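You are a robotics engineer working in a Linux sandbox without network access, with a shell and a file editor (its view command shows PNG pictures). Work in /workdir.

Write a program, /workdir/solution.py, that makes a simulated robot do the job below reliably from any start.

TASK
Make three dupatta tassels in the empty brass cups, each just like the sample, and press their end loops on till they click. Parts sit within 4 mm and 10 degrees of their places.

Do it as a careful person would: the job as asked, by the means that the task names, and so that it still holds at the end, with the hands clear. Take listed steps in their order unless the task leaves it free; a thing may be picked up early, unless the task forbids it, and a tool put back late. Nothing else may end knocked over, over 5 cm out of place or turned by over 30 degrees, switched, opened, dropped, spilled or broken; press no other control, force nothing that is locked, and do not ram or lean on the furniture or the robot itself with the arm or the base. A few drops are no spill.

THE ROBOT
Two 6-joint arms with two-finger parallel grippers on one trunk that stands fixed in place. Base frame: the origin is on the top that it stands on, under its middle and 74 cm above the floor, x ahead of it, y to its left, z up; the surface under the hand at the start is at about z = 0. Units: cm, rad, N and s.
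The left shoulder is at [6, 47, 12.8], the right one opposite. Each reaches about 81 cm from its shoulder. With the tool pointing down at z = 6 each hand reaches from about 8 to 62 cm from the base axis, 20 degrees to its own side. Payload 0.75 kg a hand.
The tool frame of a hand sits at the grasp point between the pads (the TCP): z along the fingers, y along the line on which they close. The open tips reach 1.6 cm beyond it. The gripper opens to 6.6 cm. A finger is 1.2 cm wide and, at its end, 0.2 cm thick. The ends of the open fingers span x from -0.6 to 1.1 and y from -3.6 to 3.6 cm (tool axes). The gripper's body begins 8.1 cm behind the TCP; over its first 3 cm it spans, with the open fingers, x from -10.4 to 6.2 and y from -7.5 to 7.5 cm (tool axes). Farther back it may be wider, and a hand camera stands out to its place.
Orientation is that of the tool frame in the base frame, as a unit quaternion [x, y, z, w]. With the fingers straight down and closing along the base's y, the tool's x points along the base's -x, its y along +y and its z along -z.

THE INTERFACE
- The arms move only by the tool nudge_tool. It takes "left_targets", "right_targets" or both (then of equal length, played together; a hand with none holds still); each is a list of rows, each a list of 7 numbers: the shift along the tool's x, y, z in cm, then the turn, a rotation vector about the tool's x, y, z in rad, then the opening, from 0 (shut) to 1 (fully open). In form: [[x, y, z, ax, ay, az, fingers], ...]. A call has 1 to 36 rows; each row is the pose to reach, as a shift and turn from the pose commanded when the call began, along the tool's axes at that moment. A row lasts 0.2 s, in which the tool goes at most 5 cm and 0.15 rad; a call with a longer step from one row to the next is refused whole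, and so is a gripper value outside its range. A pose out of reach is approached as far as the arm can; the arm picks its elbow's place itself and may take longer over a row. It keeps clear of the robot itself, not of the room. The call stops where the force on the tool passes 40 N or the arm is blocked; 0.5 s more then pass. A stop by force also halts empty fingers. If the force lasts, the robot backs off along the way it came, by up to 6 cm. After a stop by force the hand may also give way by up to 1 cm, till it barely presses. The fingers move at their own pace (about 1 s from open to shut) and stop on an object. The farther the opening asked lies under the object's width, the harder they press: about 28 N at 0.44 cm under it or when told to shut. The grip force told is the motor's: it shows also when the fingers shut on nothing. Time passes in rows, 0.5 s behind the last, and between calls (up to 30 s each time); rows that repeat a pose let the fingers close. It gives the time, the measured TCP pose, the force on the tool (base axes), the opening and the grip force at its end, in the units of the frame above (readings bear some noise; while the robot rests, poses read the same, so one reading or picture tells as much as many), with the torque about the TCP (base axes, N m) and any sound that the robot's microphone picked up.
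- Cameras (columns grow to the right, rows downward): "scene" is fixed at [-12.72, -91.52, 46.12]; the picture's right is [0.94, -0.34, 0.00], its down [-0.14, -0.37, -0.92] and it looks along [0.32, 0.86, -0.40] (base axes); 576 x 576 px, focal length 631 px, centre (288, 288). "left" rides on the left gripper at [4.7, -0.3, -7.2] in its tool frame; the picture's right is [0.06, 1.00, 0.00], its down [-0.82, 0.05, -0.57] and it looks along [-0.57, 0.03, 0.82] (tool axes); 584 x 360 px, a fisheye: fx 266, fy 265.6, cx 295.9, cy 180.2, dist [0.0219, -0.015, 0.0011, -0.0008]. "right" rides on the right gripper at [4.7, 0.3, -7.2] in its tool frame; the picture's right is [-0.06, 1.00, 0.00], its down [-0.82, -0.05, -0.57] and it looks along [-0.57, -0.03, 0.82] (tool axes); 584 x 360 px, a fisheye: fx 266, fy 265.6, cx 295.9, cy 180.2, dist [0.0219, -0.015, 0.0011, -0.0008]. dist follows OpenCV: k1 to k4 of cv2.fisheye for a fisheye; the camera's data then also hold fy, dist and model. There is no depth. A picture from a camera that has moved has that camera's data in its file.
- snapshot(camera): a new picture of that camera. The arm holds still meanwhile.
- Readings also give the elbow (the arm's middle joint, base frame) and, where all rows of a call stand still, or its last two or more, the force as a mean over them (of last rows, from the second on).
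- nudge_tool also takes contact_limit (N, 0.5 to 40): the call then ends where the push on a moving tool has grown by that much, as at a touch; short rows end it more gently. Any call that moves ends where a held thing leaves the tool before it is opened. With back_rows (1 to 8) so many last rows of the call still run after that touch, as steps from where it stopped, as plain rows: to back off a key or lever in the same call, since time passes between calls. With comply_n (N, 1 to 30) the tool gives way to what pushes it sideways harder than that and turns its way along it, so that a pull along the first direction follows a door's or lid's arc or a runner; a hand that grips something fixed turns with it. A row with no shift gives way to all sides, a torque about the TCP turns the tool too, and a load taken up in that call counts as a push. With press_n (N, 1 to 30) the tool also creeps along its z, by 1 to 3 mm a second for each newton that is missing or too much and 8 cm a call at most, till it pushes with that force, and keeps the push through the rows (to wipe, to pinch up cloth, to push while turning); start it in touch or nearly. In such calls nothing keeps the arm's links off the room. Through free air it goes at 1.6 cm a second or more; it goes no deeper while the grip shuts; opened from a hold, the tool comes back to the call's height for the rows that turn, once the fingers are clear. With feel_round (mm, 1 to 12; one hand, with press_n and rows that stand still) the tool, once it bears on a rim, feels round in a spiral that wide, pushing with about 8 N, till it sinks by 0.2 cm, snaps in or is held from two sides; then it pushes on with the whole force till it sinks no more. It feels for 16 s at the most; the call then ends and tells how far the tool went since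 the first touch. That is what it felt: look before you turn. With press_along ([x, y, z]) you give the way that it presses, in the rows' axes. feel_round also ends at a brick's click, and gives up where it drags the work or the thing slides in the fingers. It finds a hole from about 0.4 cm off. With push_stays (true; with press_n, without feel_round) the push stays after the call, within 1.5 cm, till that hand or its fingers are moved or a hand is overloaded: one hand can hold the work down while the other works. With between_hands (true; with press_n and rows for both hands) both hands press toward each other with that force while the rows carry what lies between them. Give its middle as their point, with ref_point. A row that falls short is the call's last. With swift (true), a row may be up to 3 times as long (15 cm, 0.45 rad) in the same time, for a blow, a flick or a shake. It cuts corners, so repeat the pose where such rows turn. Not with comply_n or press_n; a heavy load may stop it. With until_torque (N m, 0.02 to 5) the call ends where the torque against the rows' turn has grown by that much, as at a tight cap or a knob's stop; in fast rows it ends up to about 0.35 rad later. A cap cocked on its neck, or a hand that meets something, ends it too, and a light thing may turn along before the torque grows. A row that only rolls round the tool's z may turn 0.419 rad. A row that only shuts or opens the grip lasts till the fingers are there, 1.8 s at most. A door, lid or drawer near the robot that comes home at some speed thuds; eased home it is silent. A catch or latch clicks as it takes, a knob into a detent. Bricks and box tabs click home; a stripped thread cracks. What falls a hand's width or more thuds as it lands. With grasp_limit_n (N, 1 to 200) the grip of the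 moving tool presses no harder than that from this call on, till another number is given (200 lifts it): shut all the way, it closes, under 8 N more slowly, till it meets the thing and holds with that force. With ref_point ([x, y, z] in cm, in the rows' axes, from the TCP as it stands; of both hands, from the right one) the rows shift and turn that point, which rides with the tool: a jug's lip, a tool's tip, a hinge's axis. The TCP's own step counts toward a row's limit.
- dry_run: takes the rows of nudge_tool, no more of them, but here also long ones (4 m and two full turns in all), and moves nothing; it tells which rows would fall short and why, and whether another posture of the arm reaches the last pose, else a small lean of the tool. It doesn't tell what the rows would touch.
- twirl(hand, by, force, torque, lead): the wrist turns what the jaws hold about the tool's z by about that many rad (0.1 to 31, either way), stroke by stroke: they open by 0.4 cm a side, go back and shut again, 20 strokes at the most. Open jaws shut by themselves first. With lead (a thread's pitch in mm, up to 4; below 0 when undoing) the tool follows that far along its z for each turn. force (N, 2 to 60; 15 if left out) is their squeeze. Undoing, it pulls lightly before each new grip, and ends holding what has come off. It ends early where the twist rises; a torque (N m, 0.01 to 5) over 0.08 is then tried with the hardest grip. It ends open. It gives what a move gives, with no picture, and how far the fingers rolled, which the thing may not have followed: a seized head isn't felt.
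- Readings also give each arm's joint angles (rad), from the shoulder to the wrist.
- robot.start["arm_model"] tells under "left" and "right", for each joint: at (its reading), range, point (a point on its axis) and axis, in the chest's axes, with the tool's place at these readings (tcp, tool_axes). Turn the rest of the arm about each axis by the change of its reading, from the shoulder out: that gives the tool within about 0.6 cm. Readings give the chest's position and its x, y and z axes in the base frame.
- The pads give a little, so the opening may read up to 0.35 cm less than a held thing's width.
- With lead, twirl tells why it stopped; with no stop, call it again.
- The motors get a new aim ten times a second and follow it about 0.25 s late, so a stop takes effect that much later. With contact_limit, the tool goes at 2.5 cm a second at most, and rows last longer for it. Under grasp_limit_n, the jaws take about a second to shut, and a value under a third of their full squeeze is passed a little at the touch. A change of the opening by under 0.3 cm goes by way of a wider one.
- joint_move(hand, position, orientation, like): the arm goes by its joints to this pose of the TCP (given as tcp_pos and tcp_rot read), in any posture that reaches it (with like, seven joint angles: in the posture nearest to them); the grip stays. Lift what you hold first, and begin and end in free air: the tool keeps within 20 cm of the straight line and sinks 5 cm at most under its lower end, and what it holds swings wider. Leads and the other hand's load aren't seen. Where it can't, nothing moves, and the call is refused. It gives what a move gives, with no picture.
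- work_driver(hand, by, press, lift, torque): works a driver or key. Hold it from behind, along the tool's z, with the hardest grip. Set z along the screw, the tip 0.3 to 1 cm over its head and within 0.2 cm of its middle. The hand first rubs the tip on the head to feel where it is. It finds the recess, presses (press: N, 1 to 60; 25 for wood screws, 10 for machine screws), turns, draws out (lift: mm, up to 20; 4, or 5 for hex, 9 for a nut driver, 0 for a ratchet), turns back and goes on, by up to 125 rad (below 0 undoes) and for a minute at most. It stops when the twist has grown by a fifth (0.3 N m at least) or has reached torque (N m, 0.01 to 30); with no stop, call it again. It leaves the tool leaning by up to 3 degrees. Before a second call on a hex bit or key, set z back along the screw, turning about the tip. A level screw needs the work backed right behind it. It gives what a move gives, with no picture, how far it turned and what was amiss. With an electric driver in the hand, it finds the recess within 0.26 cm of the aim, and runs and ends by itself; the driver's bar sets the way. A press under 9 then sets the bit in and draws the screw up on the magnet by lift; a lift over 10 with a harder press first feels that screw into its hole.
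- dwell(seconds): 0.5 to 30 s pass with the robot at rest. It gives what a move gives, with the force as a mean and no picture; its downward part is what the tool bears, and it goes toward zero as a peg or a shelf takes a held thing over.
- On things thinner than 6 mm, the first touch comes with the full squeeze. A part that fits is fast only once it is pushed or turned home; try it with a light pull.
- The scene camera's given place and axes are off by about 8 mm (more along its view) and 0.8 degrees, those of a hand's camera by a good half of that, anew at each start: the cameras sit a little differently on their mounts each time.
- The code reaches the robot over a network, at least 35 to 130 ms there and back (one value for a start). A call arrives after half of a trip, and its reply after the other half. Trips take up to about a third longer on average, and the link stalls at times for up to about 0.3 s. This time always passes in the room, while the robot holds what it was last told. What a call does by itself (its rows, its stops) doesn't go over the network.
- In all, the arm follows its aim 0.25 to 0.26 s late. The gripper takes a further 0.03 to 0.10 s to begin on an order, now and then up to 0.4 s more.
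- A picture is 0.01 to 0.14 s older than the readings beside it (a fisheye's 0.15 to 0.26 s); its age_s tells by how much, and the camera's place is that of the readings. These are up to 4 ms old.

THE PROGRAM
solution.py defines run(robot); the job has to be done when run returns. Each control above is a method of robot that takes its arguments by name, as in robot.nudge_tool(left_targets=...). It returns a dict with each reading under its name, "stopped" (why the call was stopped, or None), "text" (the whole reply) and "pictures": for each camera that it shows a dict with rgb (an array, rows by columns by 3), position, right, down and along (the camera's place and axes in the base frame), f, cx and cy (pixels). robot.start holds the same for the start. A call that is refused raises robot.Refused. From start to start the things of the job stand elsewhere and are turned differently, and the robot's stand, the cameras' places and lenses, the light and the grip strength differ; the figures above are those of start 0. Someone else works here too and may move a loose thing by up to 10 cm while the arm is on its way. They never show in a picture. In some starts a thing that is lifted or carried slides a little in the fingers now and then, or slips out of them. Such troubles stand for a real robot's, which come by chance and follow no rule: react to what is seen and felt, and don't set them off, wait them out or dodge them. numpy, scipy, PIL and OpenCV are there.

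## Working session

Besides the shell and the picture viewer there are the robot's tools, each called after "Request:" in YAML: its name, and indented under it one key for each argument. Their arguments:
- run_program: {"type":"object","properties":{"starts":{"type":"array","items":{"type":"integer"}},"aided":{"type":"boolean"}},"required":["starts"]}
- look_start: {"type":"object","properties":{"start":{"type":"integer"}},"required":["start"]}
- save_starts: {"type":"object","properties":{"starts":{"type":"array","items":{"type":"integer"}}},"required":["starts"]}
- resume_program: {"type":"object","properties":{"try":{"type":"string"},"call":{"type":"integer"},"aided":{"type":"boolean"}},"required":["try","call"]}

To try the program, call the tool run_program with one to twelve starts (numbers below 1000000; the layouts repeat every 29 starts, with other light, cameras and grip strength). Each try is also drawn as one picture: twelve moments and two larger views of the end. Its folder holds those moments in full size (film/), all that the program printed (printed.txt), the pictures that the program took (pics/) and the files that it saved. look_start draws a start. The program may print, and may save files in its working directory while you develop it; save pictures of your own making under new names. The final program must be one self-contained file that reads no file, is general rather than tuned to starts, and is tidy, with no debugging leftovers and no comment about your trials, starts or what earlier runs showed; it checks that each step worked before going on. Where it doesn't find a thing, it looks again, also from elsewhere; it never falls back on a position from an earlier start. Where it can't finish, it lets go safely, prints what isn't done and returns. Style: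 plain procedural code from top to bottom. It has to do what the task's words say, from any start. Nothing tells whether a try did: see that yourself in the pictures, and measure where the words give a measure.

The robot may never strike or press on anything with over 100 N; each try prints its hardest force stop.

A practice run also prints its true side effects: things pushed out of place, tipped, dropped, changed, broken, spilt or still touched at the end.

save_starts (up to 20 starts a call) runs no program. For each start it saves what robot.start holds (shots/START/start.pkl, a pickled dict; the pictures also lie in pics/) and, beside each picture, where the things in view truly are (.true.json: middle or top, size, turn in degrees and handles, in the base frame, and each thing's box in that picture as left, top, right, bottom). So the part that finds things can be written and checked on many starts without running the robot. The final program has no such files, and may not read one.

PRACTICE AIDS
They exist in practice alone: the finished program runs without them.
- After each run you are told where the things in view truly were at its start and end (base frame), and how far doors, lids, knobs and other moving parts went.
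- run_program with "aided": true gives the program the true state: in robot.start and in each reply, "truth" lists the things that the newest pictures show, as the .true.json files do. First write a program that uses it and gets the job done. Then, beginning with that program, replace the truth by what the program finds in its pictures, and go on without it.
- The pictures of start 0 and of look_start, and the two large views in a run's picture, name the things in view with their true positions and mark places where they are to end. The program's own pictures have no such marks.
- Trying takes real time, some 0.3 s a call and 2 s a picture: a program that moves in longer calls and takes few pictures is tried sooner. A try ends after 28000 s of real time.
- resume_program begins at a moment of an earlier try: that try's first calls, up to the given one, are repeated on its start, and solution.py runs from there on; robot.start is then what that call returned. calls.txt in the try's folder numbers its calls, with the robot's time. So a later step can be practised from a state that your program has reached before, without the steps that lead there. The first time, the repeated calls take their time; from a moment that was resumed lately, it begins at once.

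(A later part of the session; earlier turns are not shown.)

```bash
cd /workdir; cat src/a_head.py src/b_arm.py
```

```text
"""Make three tassels like the sample: tassel, bell cap, large bead, pearl bead, end loop.

The hand cameras first survey the table. The same pictures calibrate both arms, so that all later
poses are true ones and not merely what the motors read. Every part is then picked, carried and
set on under the eye of the cameras. Lengths are in cm, angles in rad.
"""
import cv2
import numpy as np
from scipy import ndimage, sparse
from scipy.optimize import linear_sum_assignment
from scipy.sparse.linalg import splu
from scipy.spatial.transform import Rotation

HANDS = ("left", "right")
INWARD = {"left": -1, "right": 1}
JOINTS = [0, 1, 3, 4, 5, 6]
UP = np.array([0.0, 0.0, 1.0])
FULL_OPENING = 6.6
TRAY_FLOOR = 0.4
TABLE = np.array([[-8, -60], [66, 56]])
CELLS = 4
BLOCK_TOP, CUP_FLOOR, CUP_RIM, CUP_SPACING = 1.6, 1.8, 4.0, 7.0
RACK_FLOOR, RACK_SPACING = 0.8, 5.8
PIN_TIP = 12.9
LAYERS = ("tassel", "cap", "bead", "pearl", "loop")
SEAT = {"tassel": CUP_FLOOR, "cap": 8.4, "bead": 10.0, "pearl": 12.3, "loop": 14.05}
TALL = {"tassel": PIN_TIP, "cap": 1.6, "bead": 2.3, "spare": 2.3, "pearl": 1.6, "loop": 2.6, "cup": 2.2}

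# Where a part is held and where the fingertips end, both above its foot, and its width there.
HOLD = {"tassel": (5.9, 4.9, 1.95), "cap": (0.4, 0.13, 2.5), "bead": (1.15, 0.3, 2.6), "pearl": (0.8, 0.2, 1.9),
        "loop": (0.65, 0.18, 1.25)}

# Spread of an arm's errors: base shift and lean, joint zeros, shift and turn of the hand.
ERROR_SPREAD = np.r_[0.8, 0.3, 0.3, np.radians([0.3, 0.3, 1.0, 0.5, 0.5, 2.7, 2.2, 2.7]),
                     0.1, 0.1, 0.1, np.radians([0.35, 0.35, 0.35])]
JOINT_NOISE = np.array([0.7, 0.7, 0.7, 1.0, 1.0, 1.2]) * 1e-3
STIFFNESS = np.array([43, 265, 227, 10, 37, 10]) * 100.0

# A joint trails its aim by its sag and its friction. Both grow with the lever of the weight that it
# carries, which is shared out among elbow, wrist and tool.
CARRIED = np.array([[0, 0, 0], [0.3, 0.35, 0.35], [0, 0.35, 0.35], [0, 0, 0.35], [0, 0, 0.35], [0, 0, 0]])
SAG = np.array([0, 0.58, 0.29, 1.2, 0.65, 0]) * 1e-3
STICK = np.array([2.3, 8, 3, 2, 3.5, 2.5]) * 1e-3
DRAG = np.array([0, 0.28, 0.19, 0, 0, 0]) * 1e-3

# Outline of a fingertip in the tool frame; y counts outward from the finger's pad.
FINGERTIP = np.array([[1.244, 1.107, -0.4], [0.924, 0.007, 1.61], [-0.103, -0.007, 1.56], [-1.007, 0.246, -0.9]])

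# Balls (x, y, z, radius) that cover a finger, and the rest of the hand with its cameras.
FINGER_BALLS = np.array([[0.6, 0.0, 1.35, 0.3], [0.1, 0.0, 1.3, 0.3], [0.3, 0.15, 0.5, 0.7], [0.2, 0.5, -0.7, 1.1],
                         [0.1, 1.1, -2.4, 1.5], [0.1, 2.0, -5.2, 2.1]])
HAND_BALLS = np.array([[0, y, -9.0, 2.2] for y in (-5, -2.5, 0, 2.5, 5)]
                      + [[4.7, 0, -7.4, 1.5], [-8.2, 0, -10.8, 2.7], [-4.5, 0, -11.8, 2.4]]
                      + [[0, 0, z, 3.5] for z in (-13, -17, -20)])
FOREARM_RADIUS = 3.2

# Upright cylinders (x, y, radius, top): the robot's trunk and bases; the sample with its stand and card.
TRUNK = [[0, 0, 5.8, 12], [-3, 0, 4.5, 60], [6, 47, 12.3, 8.8], [6, -47, 12.3, 8.8]]
SAMPLE = [[0.5, 0, 2.0, 17], [0, 0, 4.3, 1.7], [3.8, -2.8, 1.8, 23], [3.8, 0, 1.8, 23], [3.8, 2.8, 1.8, 23]]

# Poses about an arm's base: azimuth, radius, height, swivel, tilt.
HOME = (15, 26, 28, 0, 0)
LOOKOUTS = {
    "right": [(12, 21, 24, 0, -30), (-8, 23, 25, 0, -20), (5, 36, 27, 0, -10), (30, 46, 27, 0, 0), (35, 34, 27, 0, -10),
              (45, 21, 24, 0, -28), (88, 22, 25, 0, -25), (70, 38, 27, 0, -10), (58, 46, 27, 0, 0),
              (60, 50, 26, -35, 25), (50, 44, 22, 35, 25), (45, 30, 18, -35, 20), (45, 30, 18, 35, 20)],
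    "left": [HOME, (30, 40, 28, 0, -10), (25, 23, 28, 0, -20), (55, 22, 28, 0, -28), (88, 22, 28, 0, -25),
             (70, 36, 28, 0, -10), (55, 45, 28, 0, 0), (65, 52, 26, -35, 25), (62, 52, 26, 35, 25), (62, 54, 22, 0, 25)],
}

# How far the fingers lean from straight down, away from the arm's base, and how far the hand turns from pointing so.
TILTS, BEST_TILT = np.radians([2, 10, 18, 26, 34, 42]), 0.3
TABLE_TILTS = np.r_[TILTS, np.radians([-12, -24])]
STEEP_TILTS = np.radians([-40, -28, -15, 0, 15, 30, 43, 54])
SWIVELS = np.radians([0, 15, -15, 30, -30, 45, -45, 60, -60, 75, -75, 90, -90, 110, -110])


def ball(radius, height):
    """Profile of a bead with flat ends, as (radius, height) pairs."""
    angle = np.linspace(-1, 1, 13) * np.arcsin(height / 2 / radius)
    return np.c_[radius * np.cos(angle), height / 2 + radius * np.sin(angle)]


# Profiles of the things, all of which are round about an upright axis.
SHAPE = {
    "bead": ball(1.315, 2.3),
    "spare": ball(1.315, 2.3),
    "pearl": ball(0.96, 1.6),
    "cap": np.array([[1.31, 0], [1.28, 0.3], [1.19, 0.6], [1.05, 0.9], [0.85, 1.2], [0.69, 1.42], [0.52, 1.6]]),
    "loop": np.array([[0.62, 0], [0.62, 1.0], [0.42, 1.3]]),
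    "cup": np.array([[1.72, 0], [1.72, 2.2]]),
    "tassel": np.array([[1.25, 0], [1.26, 2.0], [1.16, 3.5], [1.0, 5.9], [0.9, 6.25], [0.62, 6.5]]),
}

# Heights at which the true outline is not that of the profile: the loop's ring, the tassel's neck.
UNSEEN = {"loop": (1.0, 99), "tassel": (4.0, 5.7)}
RING_HEIGHT, RING_RADIUS = 1.85, 0.6

# Weights on red, green and blue, each relative to the table's, that make a thing stand out.
GOLD = (0.0, 1.0, -1.0)
TINT = {"bead": (-1.0, 1.0, 0.0), "cap": GOLD, "loop": GOLD, "spare": GOLD, "tassel": (1.0, -1.0, 0.0)}

# Besides upright, the leans in degrees at which a part can come to rest. Beads rest any way round.
RESTS = {"tassel": (94,), "cap": (126, 180), "loop": (90, 104)}

# The least turn of a part in the fingers that the camera shows for certain, and the most that the hand makes up for.
SURE_TURN = {"tassel": 0.035, "cap": 0.15, "bead": 0.1, "pearl": 0.1, "loop": 0.3}
MOST_TURN = 0.45

# With the elbow straighter than this the arm strays from its path, unless the elbow moves slowly.
STRETCHED = 0.65

# How long to go on: the setbacks with one kind of part, and the steps in all.
MOST_SETBACKS, MOST_STEPS = 8, 100

ARM = {}
VIEWS = []
MARKS = []
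STACKS = []
SHUNNED = []
WORLD = {}


class Trouble(Exception):
    """A step did not work."""


# ---------------------------------------------------------------- geometry

def unit(v):
    return v / np.linalg.norm(v, axis=-1, keepdims=True)


def length(v):
    return np.linalg.norm(v, axis=-1)


def turn(vector):
    return cv2.Rodrigues(np.asarray(vector, float))[0]


def turn_of(matrix):
    return Rotation.from_matrix(matrix).as_rotvec()


def swing(a, b, most=np.pi):
    """The least turn that brings one direction onto another, or as near as `most` allows."""
    normal = np.cross(a, b) + [1e-9, 0, 0]
    return turn(unit(normal) * min(np.arctan2(length(normal), a @ b), most))


def directions(middle, spread, step):
    """Directions all over a cone, about `step` apart."""
    drop = np.arange(0, 1 - np.cos(spread) + 1e-9, step ** 2 / 2 / np.pi)
    radius, angle = np.sqrt(drop * (2 - drop)), 2.39996 * np.arange(len(drop))
    return np.c_[radius * np.cos(angle), radius * np.sin(angle), 1 - drop] @ swing(UP, middle).T


def axes_of(*columns):
    return Rotation.from_matrix(np.array(columns, float).T).as_matrix()


def wrap(angle):
    return (angle + np.pi) % (2 * np.pi) - np.pi


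def level(heading):
    return np.array([np.cos(heading), np.sin(heading), 0.0])


def attitude(heading, tilt):
    """Tool axes with the fingers leaning from straight down toward the heading."""
    return turn(UP * heading) @ turn([0, np.pi - tilt, 0])


# ---------------------------------------------------------------- arms

def load_arm(hand, start):
    model, picture = start["arm_model"][hand], start["pictures"][hand]
    chest = UP * start["chest position"][2]
    position = np.array(start[hand + "_tcp_pos"], float)
    axes = Rotation.from_quat(start[hand + "_tcp_rot"]).as_matrix()
    ARM[hand] = {
        "axis": unit(np.array(model["axis"], float)[JOINTS]), "point": np.array(model["point"])[JOINTS] + chest,
        "at": np.array(model["at"])[JOINTS], "range": np.array(model["range"])[JOINTS],
        "tcp": np.array(model["tcp"]) + chest, "axes": axes_of(*model["tool_axes"]),
        "errors": np.zeros(len(ERROR_SPREAD)), "order": (position, axes), "grip": 1.0,
        "way": np.ones(6), "wander": np.zeros(6), "load": None, "heard": "",
        "lens": {key: picture[key] for key in ("f", "fy", "cx", "cy", "dist")},
        "mount": (axes.T @ (picture["position"] - position),
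                  axes.T @ axes_of(picture["right"], picture["down"], picture["along"])),
    }
    points = np.vstack([ARM[hand]["point"][[1, 2, 4]], ARM[hand]["tcp"]])
    ARM[hand]["links"] = length(np.diff(points, axis=0))
    take_reading(hand, start)
    ARM[hand]["aim"] = ARM[hand]["q"]


def chain(hand, q, true=True):
    """Tool position and axes, and each joint's axis and place: as they truly are, or as read."""
    arm = ARM[hand]
    errors = arm["errors"] * true
    axes = turn([errors[3], errors[4], 0])
    shift = arm["point"][0] - axes @ arm["point"][0] + errors[:3]
    joint_axes, joint_points = [], []
    for axis, point, angle in zip(arm["axis"], arm["point"], q - arm["at"] + errors[5:11]):
        joint_axes.append(axes @ axis)
        joint_points.append(axes @ point + shift)
        axes = axes @ turn(axis * angle)
        shift = joint_points[-1] - axes @ point
    tool = axes @ arm["axes"]
    position = axes @ arm["tcp"] + shift + tool @ errors[11:14]
    return position, tool @ turn(errors[14:]), np.array(joint_axes), np.array(joint_points)


def take_reading(hand, reply):
    """Note the joint angles, made finer by the tool's position, which has more digits."""
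    arm = ARM[hand]
    q = np.array(reply[hand + "_joint angles"], float)[JOINTS]
    position, _, axes, points = chain(hand, q, true=False)
    rates = np.cross(axes, position - points).T
    miss = np.array(reply[hand + "_tcp_pos"]) - position
    arm["q"] = q + rates.T @ np.linalg.solve(rates @ rates.T + 400 * np.eye(3), miss)
    arm["width"] = reply[hand + "_grip_width"]
    arm["heard"] += str(reply.get("heard", ""))


def pose(hand):
    return chain(hand, ARM[hand]["q"])[:2]


def tool_point(hand, point):
    position, axes = pose(hand)
    return position + axes @ point


def bearing(hand, position):
    """Direction and distance of a place from the arm's base."""
    offset = position[:2] - ARM[hand]["point"][0, :2]
    return np.arctan2(offset[1], offset[0]), length(offset)


def solve(hand, position, axes, q=None):
    """Joint angles that truly reach a pose, or None."""
    arm = ARM[hand]
    wrist = position - arm["links"][2] * axes[:, 2]
    if length(wrist - arm["point"][1]) > arm["links"][:2].sum() + 1:
        return None
    if q is None:
        direction = bearing(hand, wrist)[0]
        roll = wrap(direction - np.arctan2(-axes[0, 1], axes[1, 1]))
        q = np.array([direction * INWARD[hand], 0.0, 1.8, 0.0, 0.9, roll * INWARD[hand]])
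    for _ in range(25):
        here, tool, joint_axes, points = chain(hand, q)
        miss = np.r_[position - here, 20 * cv2.Rodrigues(axes @ tool.T)[0].ravel()]
        if abs(miss).max() < 2e-3:
            inside = (q > arm["range"][:, 0] + 0.06).all() and (q < arm["range"][:, 1] - 0.06).all()
            return q if inside and q[2] > 0.33 and q[4] > 0.15 else None
        rates = np.vstack([np.cross(joint_axes, here - points).T, 20 * joint_axes.T])
        step = np.linalg.solve(rates.T @ rates + 0.02 * np.eye(6), rates.T @ miss)
        q = q + step * min(1, 0.4 / abs(step).max())
    return None


def lag(hand, q, way):
    """How far each joint's aim has to lead it, for it to move that way."""
    position, _, axes, points = chain(hand, q)
    levers = np.cross(axes[:, None], np.array([points[2], points[4], position]) - points[:, None]) @ -UP
    lever = (levers * CARRIED).sum(1)
    return way * (STICK + DRAG * abs(lever)) - SAG * lever


def drive(hand, goals, settle=2):
    """Run through joint goals, one a row. What a short move shows of the lag is used for the next."""
    arm = ARM[hand]
    before = last = arm["q"]
    aim, aims = arm["aim"], []
    for goal in goals:
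        moving = abs(goal - last) > 5e-4
        arm["way"] = np.where(moving, np.sign(goal - last), arm["way"])
        wander = arm["wander"] * np.exp(-abs(goal - before).max() / 0.3)
        aim = np.where(moving, goal + lag(hand, goal, arm["way"]) + wander, aim)
        last = np.where(moving, goal, last)
        aims.append(aim)
    reply = send(hand, aims + [aim] * settle)
    wander = np.clip(arm["aim"] - arm["q"] - lag(hand, arm["q"], arm["way"]), -0.018, 0.018)
    arm["wander"] = np.where(last != before, wander, arm["wander"])
    return reply


def send(hand, aims):
    """Command joint aims as rows of tool poses."""
    arm = ARM[hand]
    poses, waiting = [(arm["aim"], *arm["order"])], aims[::-1]
    while waiting:
        position, axes = chain(hand, waiting[-1], true=False)[:2]
        elbows = [waiting[-1][2], poses[-1][0][2]]
        hasty = min(elbows) < STRETCHED - 0.03 and np.ptp(elbows) > 0.025
        if hasty or length(position - poses[-1][1]) > 4.9 or length(turn_of(axes @ poses[-1][2].T)) > 0.147:
            waiting.append((waiting[-1] + poses[-1][0]) / 2)
        else:
            poses.append((waiting.pop(), position, axes))
    for first in range(1, len(poses), 36):
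        batch = poses[first:first + 36]
        origin, axes = arm["order"]
        rows = [np.r_[axes.T @ (p - origin), turn_of(axes.T @ r), arm["grip"]].tolist() for _, p, r in batch]
        try:
            reply = WORLD["robot"].nudge_tool(**{hand + "_targets": rows})
        except WORLD["robot"].Refused as refusal:
            raise Trouble(f"a move of the {hand} hand was refused: {refusal}") from refusal
        take_reading(hand, reply)
        arm["aim"], arm["order"] = batch[-1][0], batch[-1][1:]
        if reply["stopped"]:
            arm["aim"], arm["order"] = arm["q"], chain(hand, arm["q"], true=False)[:2]
            raise Trouble(f"the {hand} hand was stopped: {reply['stopped']}")
    return reply


def eased(count):
    t = np.linspace(0, 1, count + 1)[1:]
    return 0.4 * t + 0.6 * t * t * (3 - 2 * t)


def slide(hand, position, axes, pace=1.2, settle=2):
    """Move the tool along a straight line, `pace` cm a row."""
    here, tool = pose(hand)
    twist, goals = turn_of(axes @ tool.T), [ARM[hand]["q"]]
    for t in eased(int(max(length(position - here) / pace, length(twist) / 0.08)) + 1):
        goals.append(solve(hand, here + t * (position - here), turn(t * twist) @ tool, goals[-1]))
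        if goals[-1] is None:
            raise Trouble(f"the {hand} hand cannot reach {np.round(position, 1)}")
    return drive(hand, goals[1:], settle)


def joint_path(hand, stops, pace):
    """Joint goals from stop to stop, about `pace` cm a row."""
    poses = [chain(hand, q)[:2] for q in stops]
    spans = [max(length(b[0] - a[0]), 30 * length(turn_of(b[1] @ a[1].T)), 25 * abs(qb - qa).max(), 1e-3)
             for a, b, qa, qb in zip(poses, poses[1:], stops, stops[1:])]
    run = np.r_[0, np.cumsum(spans)]
    spots = eased(int(1.25 * run[-1] / pace) + 1) * run[-1]
    return np.stack([np.interp(spots, run, column) for column in np.transpose(stops)], -1)


def creep(hand, point, place, axes):
    """One short step that brings a point of the tool toward a place.

    Shoulder and elbow have much play, so they are not turned back: the wrist makes up for them."""
    arm = ARM[hand]
    position, tool, joint_axes, points = chain(hand, arm["q"])
    here = position + tool @ point
    miss = np.r_[place - here, 3 * turn_of(axes @ tool.T)]
    rates = np.vstack([np.cross(joint_axes, here - points).T, 3 * joint_axes.T])
    ease = np.array([1.0, 1.0, 1.5, 4.0, 4.0, 4.0])
    for _ in range(2):
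        eased_rates = rates * ease
        step = ease * np.linalg.solve(eased_rates.T @ eased_rates + 10 * np.eye(6), eased_rates.T @ miss)
        ease[1:3] *= np.where((step * arm["way"] < 0) & (abs(step) < 0.004), 0.02, 1)[1:3]
    return drive(hand, [arm["q"] + step], settle=1)


def sink(hand, point, place, axes, step=0.3, within=0.08):
    """Lower a point of the tool to a place in short steps. Gives False if something holds it up."""
    owed = 0.0
    for _ in range(40):
        here = tool_point(hand, point)
        drop = min(here[2] - place[2], step)
        if drop < within:
            return True
        creep(hand, point, np.r_[place[:2], here[2] - drop], axes)
        owed = max(0.8 * owed + drop - (here - tool_point(hand, point))[2], 0)
        note("   sink", tool_point(hand, point) - place, round(owed, 2))
        if owed > 0.45:
            break
    return False


def centre(hand, point, place, axes, within=0.06):
    """Take out what is left of a point's sideways error."""
    for _ in range(4):
        here = tool_point(hand, point)
        if length((here - place)[:2]) < within:
            return
        creep(hand, point, np.r_[place[:2], here[2] - 0.03], axes)
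        note("   centre", tool_point(hand, point) - place)


def grip(hand, width, rows=1):
    """Set the opening in cm; 0 shuts the fingers with their full force."""
    ARM[hand]["grip"] = float(np.clip(width / FULL_OPENING, 0, 1))
    return send(hand, [ARM[hand]["aim"]] * rows)


def renew_order(hand):
    """Order the arm outright to where it is, so that the pose from which rows count is known."""
    arm = ARM[hand]
    arm["aim"], arm["wander"] = arm["q"] + lag(hand, arm["q"], np.zeros(6)), np.zeros(6)
    position, axes = arm["order"] = chain(hand, arm["aim"], true=False)[:2]
    try:
        take_reading(hand, WORLD["robot"].joint_move(
            hand=hand, position=position.tolist(), orientation=Rotation.from_matrix(axes).as_quat().tolist(),
            like=np.insert(arm["q"], 2, 0).tolist()))
    except WORLD["robot"].Refused as refusal:
        print(f"The {hand} hand goes on from its readings: {refusal}")


def post(hand, azimuth, radius, height, swivel=0, tilt=0):
    """A pose given about the arm's base, with angles in degrees counted toward the other arm."""
    position = ARM[hand]["point"][0] * [1, 1, 0] + radius * level(INWARD[hand] * np.radians(azimuth)) + UP * height
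    return position, attitude(INWARD[hand] * np.radians(azimuth + swivel), np.radians(tilt))
```

```bash
cd /workdir; cat src/c_vision.py
```

```text
# ---------------------------------------------------------------- pictures

def bend(lens, angle):
    k = lens["dist"]
    square = angle * angle
    return 1 + square * (k[0] + square * (k[1] + square * (k[2] + square * k[3])))


def project(lens, points):
    """Pixels of points given in the camera's frame."""
    radius = np.hypot(points[..., 0], points[..., 1]) + 1e-9
    angle = np.arctan2(radius, points[..., 2])
    scale = angle * bend(lens, angle) / radius
    return np.stack([lens["cx"] + lens["f"] * scale * points[..., 0],
                     lens["cy"] + lens["fy"] * scale * points[..., 1]], -1)


def rays(lens, pixels):
    """Directions of pixels in the camera's frame."""
    x, y = (pixels[..., 0] - lens["cx"]) / lens["f"], (pixels[..., 1] - lens["cy"]) / lens["fy"]
    radius = angle = np.hypot(x, y) + 1e-9
    for _ in range(5):
        angle = radius / bend(lens, angle)
    return np.stack([np.sin(angle) * x / radius, np.sin(angle) * y / radius, np.cos(angle)], -1)


def sample(image, pixels):
    grid = pixels.reshape(-1, pixels.shape[-2], 2).astype(np.float32)
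    values = cv2.remap(image, grid, None, cv2.INTER_LINEAR, borderMode=cv2.BORDER_REPLICATE)
    return values.reshape(pixels.shape[:-1] + image.shape[2:])


def place_view(view):
    """Work out where the camera stood, by the calibration as it is now."""
    offset, mount = ARM[view["hand"]]["mount"]
    position, tool, view["joint axes"], view["joint points"] = chain(view["hand"], view["q"] + view["noise"])
    view["tcp"], view["tool"], view["eye"], view["axes"] = position, tool, position + tool @ offset, tool @ mount


def snap(hand):
    """Take a picture with a hand's camera."""
    arm = ARM[hand]
    picture = WORLD["robot"].snapshot(camera=hand)["pictures"][hand]
    view = {"hand": hand, "lens": arm["lens"], "rgb": np.asarray(picture["rgb"]), "q": arm["q"],
            "noise": np.zeros(6), "width": arm["width"], "sights": []}
    place_view(view)
    return view


def local(view, points):
    return (points - view["eye"]) @ view["axes"]


def pixels_of(view, points):
    return project(view["lens"], local(view, points))


def on_plane(view, pixels, height):
    """Where the rays of pixels meet a level plane."""
    direction = rays(view["lens"], pixels) @ view["axes"].T
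    reach = (height - view["eye"][2]) / np.minimum(direction[..., 2], -1e-3)
    return view["eye"] + direction * reach[..., None]


def table_colour(views):
    """The table's colour: the commonest bright, warm tint in the upper part of the pictures."""
    rgb = np.vstack([view["rgb"][4:120:3, 90:-90:3].reshape(-1, 3) for view in views]) + 1.0
    tint = np.log(rgb[:, [0, 2]] / rgb[:, [1]])
    keep = (rgb[:, 1] > 70) & (rgb.max(1) < 250) & (tint[:, 0] - tint[:, 1] > 0.1)
    middle = np.median(tint[keep], 0)
    for _ in range(3):
        middle = np.median(tint[keep & (length(tint - middle) < 0.07)], 0)
    return np.exp([middle[0], 0, middle[1]]).astype(np.float32)


def colours(view):
    """The picture with the table's colour as (1, 1, 1)."""
    if WORLD.get("shown") is not view:
        image = view["rgb"].astype(np.float32) / ARM[view["hand"]]["table colour"]
        coarse = image[::4, ::4].reshape(-1, 3) + 1
        table = coarse[(np.ptp(np.log(coarse), axis=1) < 0.07) & (coarse[:, 1] > 75), 1]
        WORLD["shown"], WORLD["colours"] = view, image / np.float32(np.median(table) if len(table) > 300 else 170)
    return WORLD["colours"]


def in_sight(view, pixels, margin=3):
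    height, width = view["rgb"].shape[:2]
    x, y = pixels[..., 0], pixels[..., 1]
    inside = (x > margin) & (x < width - 1 - margin) & (y > margin) & (y < height - 1 - margin)
    return inside & (np.hypot(x - view["lens"]["cx"], y - view["lens"]["cy"]) < 280)


def behind_fingers(view, pixels, grow=2):
    """Which pixels the hand's own fingers cover."""
    if WORLD.get("masked") is not view:
        offset, mount = ARM[view["hand"]]["mount"]
        mask = np.zeros(view["rgb"].shape[:2], np.uint8)
        for side in (-1, 1):
            corners = FINGERTIP + [0, view["width"] / 2, 0]
            corners[0] += 2.2 * (corners[0] - corners[1])
            corners[3] += 2.0 * (corners[3] - corners[2])
            edge = np.vstack([np.linspace(corners[k], corners[k + 1], 8) for k in range(3)]) * [1, side, 1]
            outline = project(view["lens"], (edge - offset) @ mount)
            far = 300 + 400 * side
            outline = np.vstack([[far, outline[0, 1]], outline, [outline[-1, 0], 500], [far, 500]])
            cv2.fillPoly(mask, [np.round(outline).astype(np.int32)], 1)
        WORLD["masked"], WORLD["finger gap"] = view, cv2.distanceTransform(1 - mask, cv2.DIST_L2, 3)
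    return sample(WORLD["finger gap"], pixels) <= grow


def steepness(image, pixels, normals, reach):
    """Offsets along each normal, and how steeply the image falls there; in colour, how fast it changes."""
    steps = np.arange(-reach - 2, reach + 2.01, 0.25)
    profiles = sample(image, pixels[:, None] + steps[:, None] * normals[:, None])
    fall = -4 * ndimage.gaussian_filter1d(profiles, 3.2, axis=1, order=1)
    return steps, length(fall) if fall.ndim == 3 else fall


def find_edges(image, pixels, normals, reach):
    """Along each normal, the offset of the steepest edge, and its fall a pixel."""
    steps, fall = steepness(image, pixels, normals, reach)
    best = fall[:, 8:-8].argmax(1) + 8
    a, b, c = (fall[np.arange(len(best)), best + k] for k in (-1, 0, 1))
    peak = (b >= a) & (b >= c)
    return steps[best] + 0.25 * np.clip(0.5 * (a - c) / np.minimum(a - 2 * b + c, -1e-9), -1, 1), b * peak


def best_shift(image, pixels, normals, reach):
    """The shift of a whole outline, in pixels, that lays it best onto edges."""
    steps, fall = steepness(image, pixels, normals, reach)
    fall = ndimage.maximum_filter1d(np.sqrt(np.maximum(fall, 0)), 5, axis=1)
    shifts = np.mgrid[-int(reach):int(reach) + 1, -int(reach):int(reach) + 1].reshape(2, -1).T
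    shifts = shifts[length(shifts) <= reach]
    columns = np.round(4 * (shifts @ normals.T - steps[0])).astype(int)
    return shifts[fall[np.arange(len(pixels)), columns].sum(1).argmax()]


def edge_step(rates, offsets, weights, scale, stiffness):
    """Robust least squares step that brings an outline onto its edges, and the misses left."""
    step = np.zeros(rates.shape[1])
    for spread in (3 * scale, 2 * scale, scale, scale):
        w = weights / (1 + ((offsets - rates @ step) / spread) ** 2) ** 2
        step = np.linalg.solve(rates.T @ (rates * w[:, None]) + stiffness, rates.T @ (w * offsets))
    return step, offsets - rates @ step


def pixel_rates(lens, points, normals):
    """How fast outline points move along their normals when they shift in the camera's frame."""
    moved = project(lens, points[:, None] + 1e-3 * np.eye(3)) - project(lens, points)[:, None]
    return np.einsum("nkj,nj->nk", moved, normals) * 1e3


def calibrate_mount(hand, views):
    """Find where the camera truly sits from the outline of the open fingertips."""
    arm = ARM[hand]
    lens, (offset, mount) = arm["lens"], arm["mount"]
    bright = -np.sort([view["rgb"][..., 0] for view in views], 0)[-3].astype(np.float32)
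    points, along = [], []
    for side in (-1, 1):
        corners = (FINGERTIP + [0, np.mean([view["width"] for view in views]) / 2, 0]) * [1, side, 1]
        for k, count in enumerate((10, 8, 12)):
            points.append(corners[k] + (corners[k + 1] - corners[k]) * np.linspace(0.15, 0.85, count)[:, None])
            along.append(np.tile((corners[k + 1] - corners[k]) * side, (count, 1)))
    points, along = (np.vstack(points) - offset) @ mount, np.vstack(along) @ mount
    tangent = unit(project(lens, points + 0.01 * along) - project(lens, points))
    normals = np.c_[-tangent[:, 1], tangent[:, 0]]
    shifts = np.mgrid[-1.2:1.21:0.08, -1.6:1.61:0.08, -2.1:2.11:0.3].reshape(3, -1).T
    pixels, smooth = project(lens, points + shifts[:, None]), cv2.GaussianBlur(bright, (0, 0), 1.5)
    shift = shifts[(sample(smooth, pixels - 3 * normals) - sample(smooth, pixels + 3 * normals)).sum(1).argmax()]
    roll, middle = 0.0, unit(points.mean(0))
    for reach in (4, 3, 2, 2):
        moved = points @ turn(middle * roll).T + shift
        offsets, falls = find_edges(bright, project(lens, moved), normals, reach)
        rates = pixel_rates(lens, moved, normals)
        rates = np.c_[rates, (rates * np.cross(middle, moved)).sum(1)]
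        step, misses = edge_step(rates, offsets, 1.0 * (falls > 6), 0.6, np.diag([1, 1, 1, 100]))
        shift, roll = shift + step[:3], roll + step[3]
    if np.mean((abs(misses) < 1) & (falls > 6)) < 0.7:
        raise Trouble(f"the {hand} camera does not show its fingertips")
    mount = mount @ turn(-middle * roll)
    arm["mount"] = (offset - mount @ shift, mount)


def silhouette(lens, profile, foot, axis, count=40):
    """Points on the outline of a round, convex thing, their pixels and outward normals."""
    across = unit(np.cross(axis, foot + 1e-3))
    angle = np.arange(48)[:, None] * np.pi / 24
    ring = 1.0012 * (np.cos(angle) * across + np.sin(angle) * np.cross(axis, across))
    points = (foot + profile[:, 1, None, None] * axis + profile[:, 0, None, None] * ring).reshape(-1, 3)
    hull = cv2.convexHull(project(lens, points).astype(np.float32), returnPoints=False).ravel()
    points = points[np.r_[hull, hull[0]]]
    run = np.r_[0, np.cumsum(length(np.diff(project(lens, points), axis=0)))]
    spots = (np.arange(count) + np.array([[0.5], [0.25], [0.75]])) * run[-1] / count
    points = np.stack([np.interp(spots, run, points[:, k]) for k in range(3)], -1)
    pixels, before, after = project(lens, points)
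    normals = unit((after - before)[:, ::-1] * [1, -1])
    return points[0], pixels, normals * np.sign((normals * (pixels - pixels.mean(0))).sum())


def tinted(view, kind):
    """The picture in the form that brings out a thing's outline. A pearl may be lighter or darker than the ground."""
    if kind == "pearl":
        return np.sqrt(colours(view) + 0.03) @ np.float32([[2.4, 0, 0], [-2.4, -2.1, 0.6], [0, 2.1, 0]])
    return colours(view) @ np.float32(TINT[kind])


def middle_of(kind):
    return SHAPE[kind][-1, 1] / 2


def resting(kind, axis):
    """How high a part's middle is above the ground when it rests with that axis."""
    radius, height = SHAPE[kind].T
    return (radius * length(axis[:2]) + (middle_of(kind) - height) * axis[2]).max()


def fit_outline(view, kind, foot, axis=UP, reach=4.0, hidden=-1.0, lean=1e-4):
    """Fit a thing's outline near where it is expected. Gives a sight: its middle in the camera's frame.

    The thing is covered up to the height `hidden`, and its axis may be off by about the angle `lean`."""
    lens, image, profile, lift = view["lens"], tinted(view, kind), SHAPE[kind], middle_of(kind)
    middle, axis = local(view, foot + lift * axis), axis @ view["axes"]
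    skipped = UNSEEN.get(kind, (99, 99))
    for span in (None, 3.5, 2.5, 2.0, 1.5):
        count = 80 if length(middle) < 13 else 40
        points, pixels, normals = silhouette(lens, profile, middle - lift * axis, axis, count)
        height = (points - middle) @ axis + lift
        shown = in_sight(view, pixels) & (height > hidden) & ((height < skipped[0]) | (height > skipped[1]))
        shown &= ~behind_fingers(view, pixels, 1)
        if shown.sum() < 12:
            return None
        if span is None:
            shift = best_shift(image, pixels[shown], normals[shown], reach)
            middle = rays(lens, project(lens, middle) + shift) * length(middle)
            continue
        offsets, falls = find_edges(image, pixels, normals, span)
        weights = shown * np.clip(falls / max(np.median(falls[shown]), 0.01), 0, 1) ** 2
        rates, ray = pixel_rates(lens, points, normals), unit(middle)
        size = profile[:, 0].max() * lens["f"] / length(middle)
        stiffness = np.diag([1e-2] * 3 + [lean ** -2] * 3)
        stiffness[:3, :3] += np.outer(ray, ray) * (40 / length(middle)) ** 2
        step, misses = edge_step(np.c_[rates, np.cross(points - middle, rates)], offsets, weights,
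                                 0.5 + 0.015 * size, stiffness)
        middle, axis = middle + step[:3], turn(step[3:]) @ axis
    good = shown & (abs(misses) < 0.7 + 0.6 * (kind == "pearl") + 0.02 * size) & (falls > 0.012)
    grasp = rates[good].T @ rates[good] * 2 / len(good) / (0.25 + 0.004 * size) ** 2
    spread = np.linalg.inv(grasp + 1e-3 * np.eye(3)) + np.outer(ray, ray) * (0.4 * length(middle) / size) ** 2
    inside = sample(colours(view), pixels[shown] - 0.3 * size * normals[shown])
    return {"kind": kind, "middle": middle, "lift": lift, "axis": axis, "size": size, "pixels": pixels,
            "normals": normals, "weight": np.linalg.cholesky(np.linalg.inv(spread)).T,
            "match": good.sum() / shown.sum(), "shown": shown.mean(), "tints": np.median(tints(inside), 1)}


def ground_at(view, sight, height):
    """Foot of a sighted thing, if it stands at that height."""
    return on_plane(view, project(view["lens"], sight["middle"]), height + sight["lift"]) - UP * sight["lift"]


def size_error(view, sight, height):
    """By how much a sighted thing looks too large to stand at that height, as a logarithm."""
    middle = ground_at(view, sight, height) + UP * sight["lift"]
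    return np.log(length(middle - view["eye"]) / length(sight["middle"]))


def tints(rgb):
    """Redness, blueness and brightness as logarithms; all are 0 on the table."""
    log = np.log(np.maximum(rgb, 0) + 0.03)
    return log[..., 0] - log[..., 1], log[..., 2] - log[..., 1], log[..., 1]


def grounds(rgb):
    """Which colours are the table's and which the tray's."""
    red, blue, bright = tints(rgb)
    return (abs(red) < 0.08) & (abs(blue) < 0.14), (red < -0.06) & (red > -0.35) & (blue > 0.14) & (bright < -0.15)


def blobs(view, mask, height):
    """Patches of a mask as (place on a level plane, width in cm)."""
    count, labels, stats, centres = cv2.connectedComponentsWithStats(mask.astype(np.uint8))
    found = []
    for k in range(1, count):
        if stats[k, 4] >= 14 and in_sight(view, centres[k]):
            place = on_plane(view, centres[k], height)
            distance = length(place - view["eye"])
            if distance < 62 and view["eye"][2] - height > 0.3 * distance:
                found.append((place, 2 * np.sqrt(stats[k, 4] / np.pi) * distance / view["lens"]["f"]))
    return found


def spot_parts(view):
    """Sights of all small parts that stand on the table or the tray."""
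    image = colours(view)
    red, blue, bright = tints(cv2.GaussianBlur(image, (0, 0), 0.8))
    gold = (blue < -0.25) & (red < 0.3)
    masks = [(("bead",), (red < -0.42) & (blue < 0.4) & (bright > -1.4)), (("cap", "loop"), gold)]
    masks += [(("pearl",), (blue > 0.06) & (abs(red + 0.06) < 0.13) & (bright + blue > least)) for least in (-0.05, 0.2)]
    sights = []
    for kinds, mask in masks:
        mask = cv2.morphologyEx(mask.astype(np.uint8), cv2.MORPH_CLOSE, np.ones((3, 3), np.uint8))
        for place, width in blobs(view, mask, 1.0):
            for kind in kinds:
                if 0.55 < width / (2 * SHAPE[kind][:, 0].max()) < (1.7 if kind == "loop" else 1.3):
                    foot = on_plane(view, pixels_of(view, place), 0.2 + middle_of(kind) + 0.25 * (kind == "loop"))
                    foot[2] = 0.2
                    sight = check_part(view, fit_outline(view, kind, foot, reach=2.5 + 60 / length(place - view["eye"])))
                    if sight and all(length(unit(sight["middle"]) - unit(other["middle"])) * length(sight["middle"]) > 1
                                     for other in sights):
                        sights.append(sight)
    return sights


def check_part(view, sight):
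    """Keep a sight only if outline, size and surroundings are those of a part standing free."""
    if not sight or sight["shown"] < 0.6 or sight["match"] < 0.6:
        return None
    foot = ground_at(view, sight, 0.2)
    if abs(size_error(view, sight, 0.2)) > 0.1 + 1.0 / sight["size"]:
        return None
    image, pixels = colours(view), sight["pixels"]
    around = pixels + sight["normals"] * (3 + 0.25 * sight["size"])
    table, tray = grounds(sample(image, around)[in_sight(view, around, 0) & ~behind_fingers(view, around)])
    if len(table) < 12 or np.mean(table | tray) < 0.5:
        return None
    sight["floor"] = TRAY_FLOOR * (tray.sum() > table.sum())
    sight["bright"] = np.percentile(tints(sample(image, 0.6 * pixels + 0.4 * pixels.mean(0)))[2], 40)
    if sight["kind"] == "cap" and sight["bright"] > -0.2:
        spare = fit_outline(view, "spare", foot - UP * 0.3)
        if spare and spare["match"] >= sight["match"]:
            return {**sight, **spare}
    return sight


def fit_rim(view, foot):
    """Sight of an empty cup near a place, by its bright rim round the dark hollow; or None."""
    shifts = np.mgrid[-0.8:0.81:0.04, -0.8:0.81:0.04, :1].reshape(3, -1).T
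    ring = np.array([level(angle) for angle in np.arange(36) * np.pi / 18])
    top = np.r_[foot[:2], CUP_RIM - 0.05]
    rim = top + np.array([1.25, 1.55, 1.85])[:, None, None] * ring
    pixels = pixels_of(view, rim)
    covered = ndimage.maximum_filter1d(tints(sample(colours(view), pixels))[0].max(0), 3, mode="wrap") > 0.45
    shown = (in_sight(view, pixels, 6) & ~behind_fingers(view, pixels, 6)).all(0) & ~covered
    if shown.sum() < 12:
        return None
    gold = np.sqrt(np.clip(colours(view) @ np.float32([0, 1.5, -1]), 0, 1))
    inner, middle, outer = sample(gold, pixels_of(view, rim[:, None, shown] + shifts[:, None]))
    score = (middle - 0.6 * inner - 0.4 * outer).mean(1)
    if score.max() < 0.09:
        return None
    best = np.maximum(score - score.max() + 0.02, 0)
    middle = local(view, top + best @ shifts / best.sum())
    weight = (np.eye(3) - 0.99 * np.outer(unit(middle), unit(middle))) * view["lens"]["f"] / (0.6 * length(middle))
    return {"kind": "cup", "middle": middle, "lift": top[2] - CUP_FLOOR, "weight": weight, "match": score.max()}


def find_hole(view, sight, axes):
    """Of some axes, the one along which a bead's dark hole lies in its bright end, and how plainly."""
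    middle, top = sight["middle"], sight["lift"]
    axes = axes[(unit(middle + top * axes) * axes).sum(1) < -0.3]
    if not len(axes):
        return sight["axis"], 0.0
    image = np.log(cv2.GaussianBlur(colours(view)[..., 1], (0, 0), 0.6) + 0.05)
    across, angle = unit(np.cross(axes, middle + 1e-3)), np.arange(12)[:, None] * np.pi / 6
    ring = np.cos(angle) * across[:, None] + np.sin(angle) * np.cross(axes, across)[:, None]
    core, bore, end = (sample(image, project(view["lens"], middle + height * axes[:, None] + radius * ring))
                       for radius, height in ((0.06, top - 0.15), (0.15, top - 0.15), (0.45, top)))
    score = np.sort(end, 1)[:, :6].mean(1) - (core + bore).mean(1) / 2
    weights = np.maximum(score - score.max() + 0.15 * abs(score.max()) + 0.01, 0) * (axes @ axes[score.argmax()] > 0.97)
    return unit(weights @ axes), score.max()


def find_ring(view, sight):
    """The heading of the plane in which a loop's ring lies, and how plain the ring is."""
    middle, axis, scale = sight["middle"], sight["axis"], view["lens"]["f"] / length(sight["middle"])
    gold = cv2.GaussianBlur(np.clip(-2.5 * tints(colours(view))[1], 0, 1), (0, 0), 0.06 * scale) - 0.5
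    cv2.fillConvexPoly(gold, np.round(sight["pixels"]).astype(np.int32), 0)
    side, spin = unit(np.cross(axis, middle + 1e-3)), np.arange(45)[:, None] * np.pi / 45
    across, angle = np.cos(spin) * side + np.sin(spin) * np.cross(axis, side), np.arange(25)[:, None] * np.pi / 12
    ring = project(view["lens"], middle + (RING_HEIGHT - sight["lift"] + RING_RADIUS * np.cos(angle)) * axis
                   + RING_RADIUS * np.sin(angle) * across[:, None])
    score = (sample(gold, ring[:, 1:]) * (length(np.diff(ring, axis=1)) / scale + 0.05)).sum(1)
    x, y, _ = view["axes"] @ across[score.argmax()]
    return np.arctan2(y, x), score.max()


def fit_pose(view, kind, foot, axis):
    """Like fit_outline, for a held thing that may have turned about the line between the fingers."""
    lift, hold, pivot = middle_of(kind), HOLD[kind][0], view["tool"][:, 1]
    if kind in ("tassel", "cap"):
        sights = []
        for angle in (0, 0.3, -0.3, 0.6, -0.6, 0.9, -0.9):
            new = turn(pivot * angle) @ axis
            sights.append(fit_outline(view, kind, foot + hold * (axis - new), new, reach=14, lean=0.2))
            if sights[0] and sights[0]["match"] > 0.8:
                break
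        return max(filter(None, sights), key=lambda sight: sight["match"] + 0.08 * (sight is sights[0]), default=None)
    sight = fit_outline(view, kind, foot, axis, reach=16)
    if sight and kind == "loop":
        middle = view["eye"] + view["axes"] @ sight["middle"]
        axes = [turn(pivot * angle) @ axis for angle in np.linspace(-0.7, 0.7, 21)]
        sights = filter(None, (fit_outline(view, kind, middle - lift * new, new) for new in axes))
        return max(sights, key=lambda sight: sight["match"] + find_ring(view, sight)[1], default=None)
    for spread in (0.6, 0.15) if sight else ():
        new, score = find_hole(view, sight, directions(sight["axis"], spread, 0.03))
        foot = view["eye"] + view["axes"] @ (sight["middle"] - lift * new)
        turned = score > 0.15 and fit_outline(view, kind, foot, view["axes"] @ new)
        if turned and turned["match"] > sight["match"] - 0.15:
            sight = turned
    return sight


def likeness(view):
    """How golden and how red each pixel is, from 0 to 1. On the bluish tray less gold is enough."""
    red, blue, _ = tints(cv2.GaussianBlur(colours(view), (0, 0), 0.7))
    ground = cv2.medianBlur(np.uint8(1000 * np.clip(blue, 0, 0.2)), 51) / np.float32(1000)
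    return np.clip((ground - blue - 0.1) / 0.25, 0, 1) * (red < 0.45), np.clip((red - 0.2) / 0.3, 0, 1)


def fit_colour(view, images, kind, middle, axis, reach):
    """How well a tassel or brass part in some pose covers its colour within `reach` cm, and at which pixel."""
    gold, body = images[0], images[kind == "tassel"]
    foot, scale = middle - middle_of(kind) * axis, view["lens"]["f"] / length(middle - view["eye"])
    points, edge, normals = silhouette(view["lens"], SHAPE[kind], local(view, foot), axis @ view["axes"])
    height, skipped = (points - local(view, foot)) @ (axis @ view["axes"]), UNSEEN.get(kind, (99, 99))
    keep = (height < skipped[0] + 0.1) | (height > skipped[1])
    edge, margin = edge[keep], normals[keep] * (0.8 + 0.06 * scale)
    shifts = np.mgrid[-12:13, -12:13].reshape(2, -1).T[:, None] * scale * reach / 12
    score = (sample(body, edge - margin + shifts) - sample(body, edge + margin + shifts)).mean(1)
    if kind == "tassel":
        neck_and_pin = pixels_of(view, foot + np.r_[4.6, 4.9, 5.2, 7:12][:, None] * axis)
        score = 0.75 * score + 0.25 * sample(gold, neck_and_pin + shifts).mean(1)
    if kind == "loop":
        angle = np.linspace(-2, 2, 11)[:, None]
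        rings = [foot + (RING_HEIGHT + RING_RADIUS * np.cos(angle)) * axis
                 + RING_RADIUS * np.sin(angle) * (swing(UP, axis) @ level(k * np.pi / 6)) for k in range(6)]
        score = 0.65 * score + 0.35 * np.max([sample(gold, pixels_of(view, ring) + shifts).mean(1) for ring in rings], 0)
    return score.max(), pixels_of(view, middle) + shifts[score.argmax(), 0]


def fit_rest(views, kind, place, floor, reach):
    """Of the ways a tassel or brass part can rest near a place, the one that suits the views: score, middle, axis."""
    images, options = [likeness(view) for view in views], []
    axes = [UP] + [turn(level(heading) * np.radians(lean)) @ UP for lean in RESTS[kind]
                   for heading in np.radians(np.arange(0, 360 if lean < 180 else 1, 7.5))]
    for axis in axes:
        middle = np.r_[place[:2], floor + resting(kind, axis)]
        fits = [fit_colour(view, image, kind, middle, axis, reach) for view, image in zip(views, images)]
        places = [on_plane(view, pixel, middle[2]) for view, (_, pixel) in zip(views, fits)]
        options.append((np.mean([score for score, _ in fits]), np.median(places, 0), axis))
    return max(options, key=lambda option: option[0])


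def find_tip(view, guess, top):
    """Where a standing tassel's pin ends, near a guess; or None. The pin is bare from the height `top` up."""
    end_height = guess[2] + 0.1
    across = unit(np.cross(guess - view["eye"], UP))
    sides, heights = np.arange(-1.2, 1.21, 0.025), np.arange(max(top, guess[2] - 3), end_height + 1.2, 0.05)
    pixels = pixels_of(view, guess * [1, 1, 0] + sides[:, None] * across + heights[:, None, None] * UP)
    strip = ndimage.uniform_filter1d(sample(tinted(view, "cap"), pixels), 7, axis=1)
    ridge = strip - np.maximum(np.roll(strip, 12, 1), np.roll(strip, -12, 1))
    ridge[~in_sight(view, pixels)] = 0
    rows, best = np.arange(len(heights)), (0, None)
    for lean in np.arange(-0.1, 0.101, 0.01):
        columns = np.arange(22, len(sides) - 22) + np.round(lean * (heights - end_height) / 0.025).astype(int)[:, None]
        scores = np.cumsum(np.clip(ridge[rows[:, None], columns], 0, 0.25) - 0.05, 0)
        end, k = np.unravel_index(scores.argmax(), scores.shape)
        if scores[end, k] > best[0]:
            best = (scores[end, k], end, columns[:, k])
    if best[0] < 0.5 or best[1] < 6:
        return None
    _, end, columns = best
    near = rows[max(end - 24, 0):end - 2]
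    window = np.maximum(ridge[near[:, None], columns[near, None] + np.arange(-8, 9)], 0).sum(0) + 1e-6
    side = sides[columns[end]] + 0.025 * (window ** 2 @ np.arange(-8, 9)) / (window ** 2).sum()
    fall = -ndimage.gaussian_filter1d(strip[rows, columns], 2.0, order=1)
    end += fall[end - 6:end + 7].argmax() - 6
    tip = guess * [1, 1, 0] + side * across + heights[end] * UP
    return np.r_[on_plane(view, pixels_of(view, tip), end_height)[:2], guess[2]]
```

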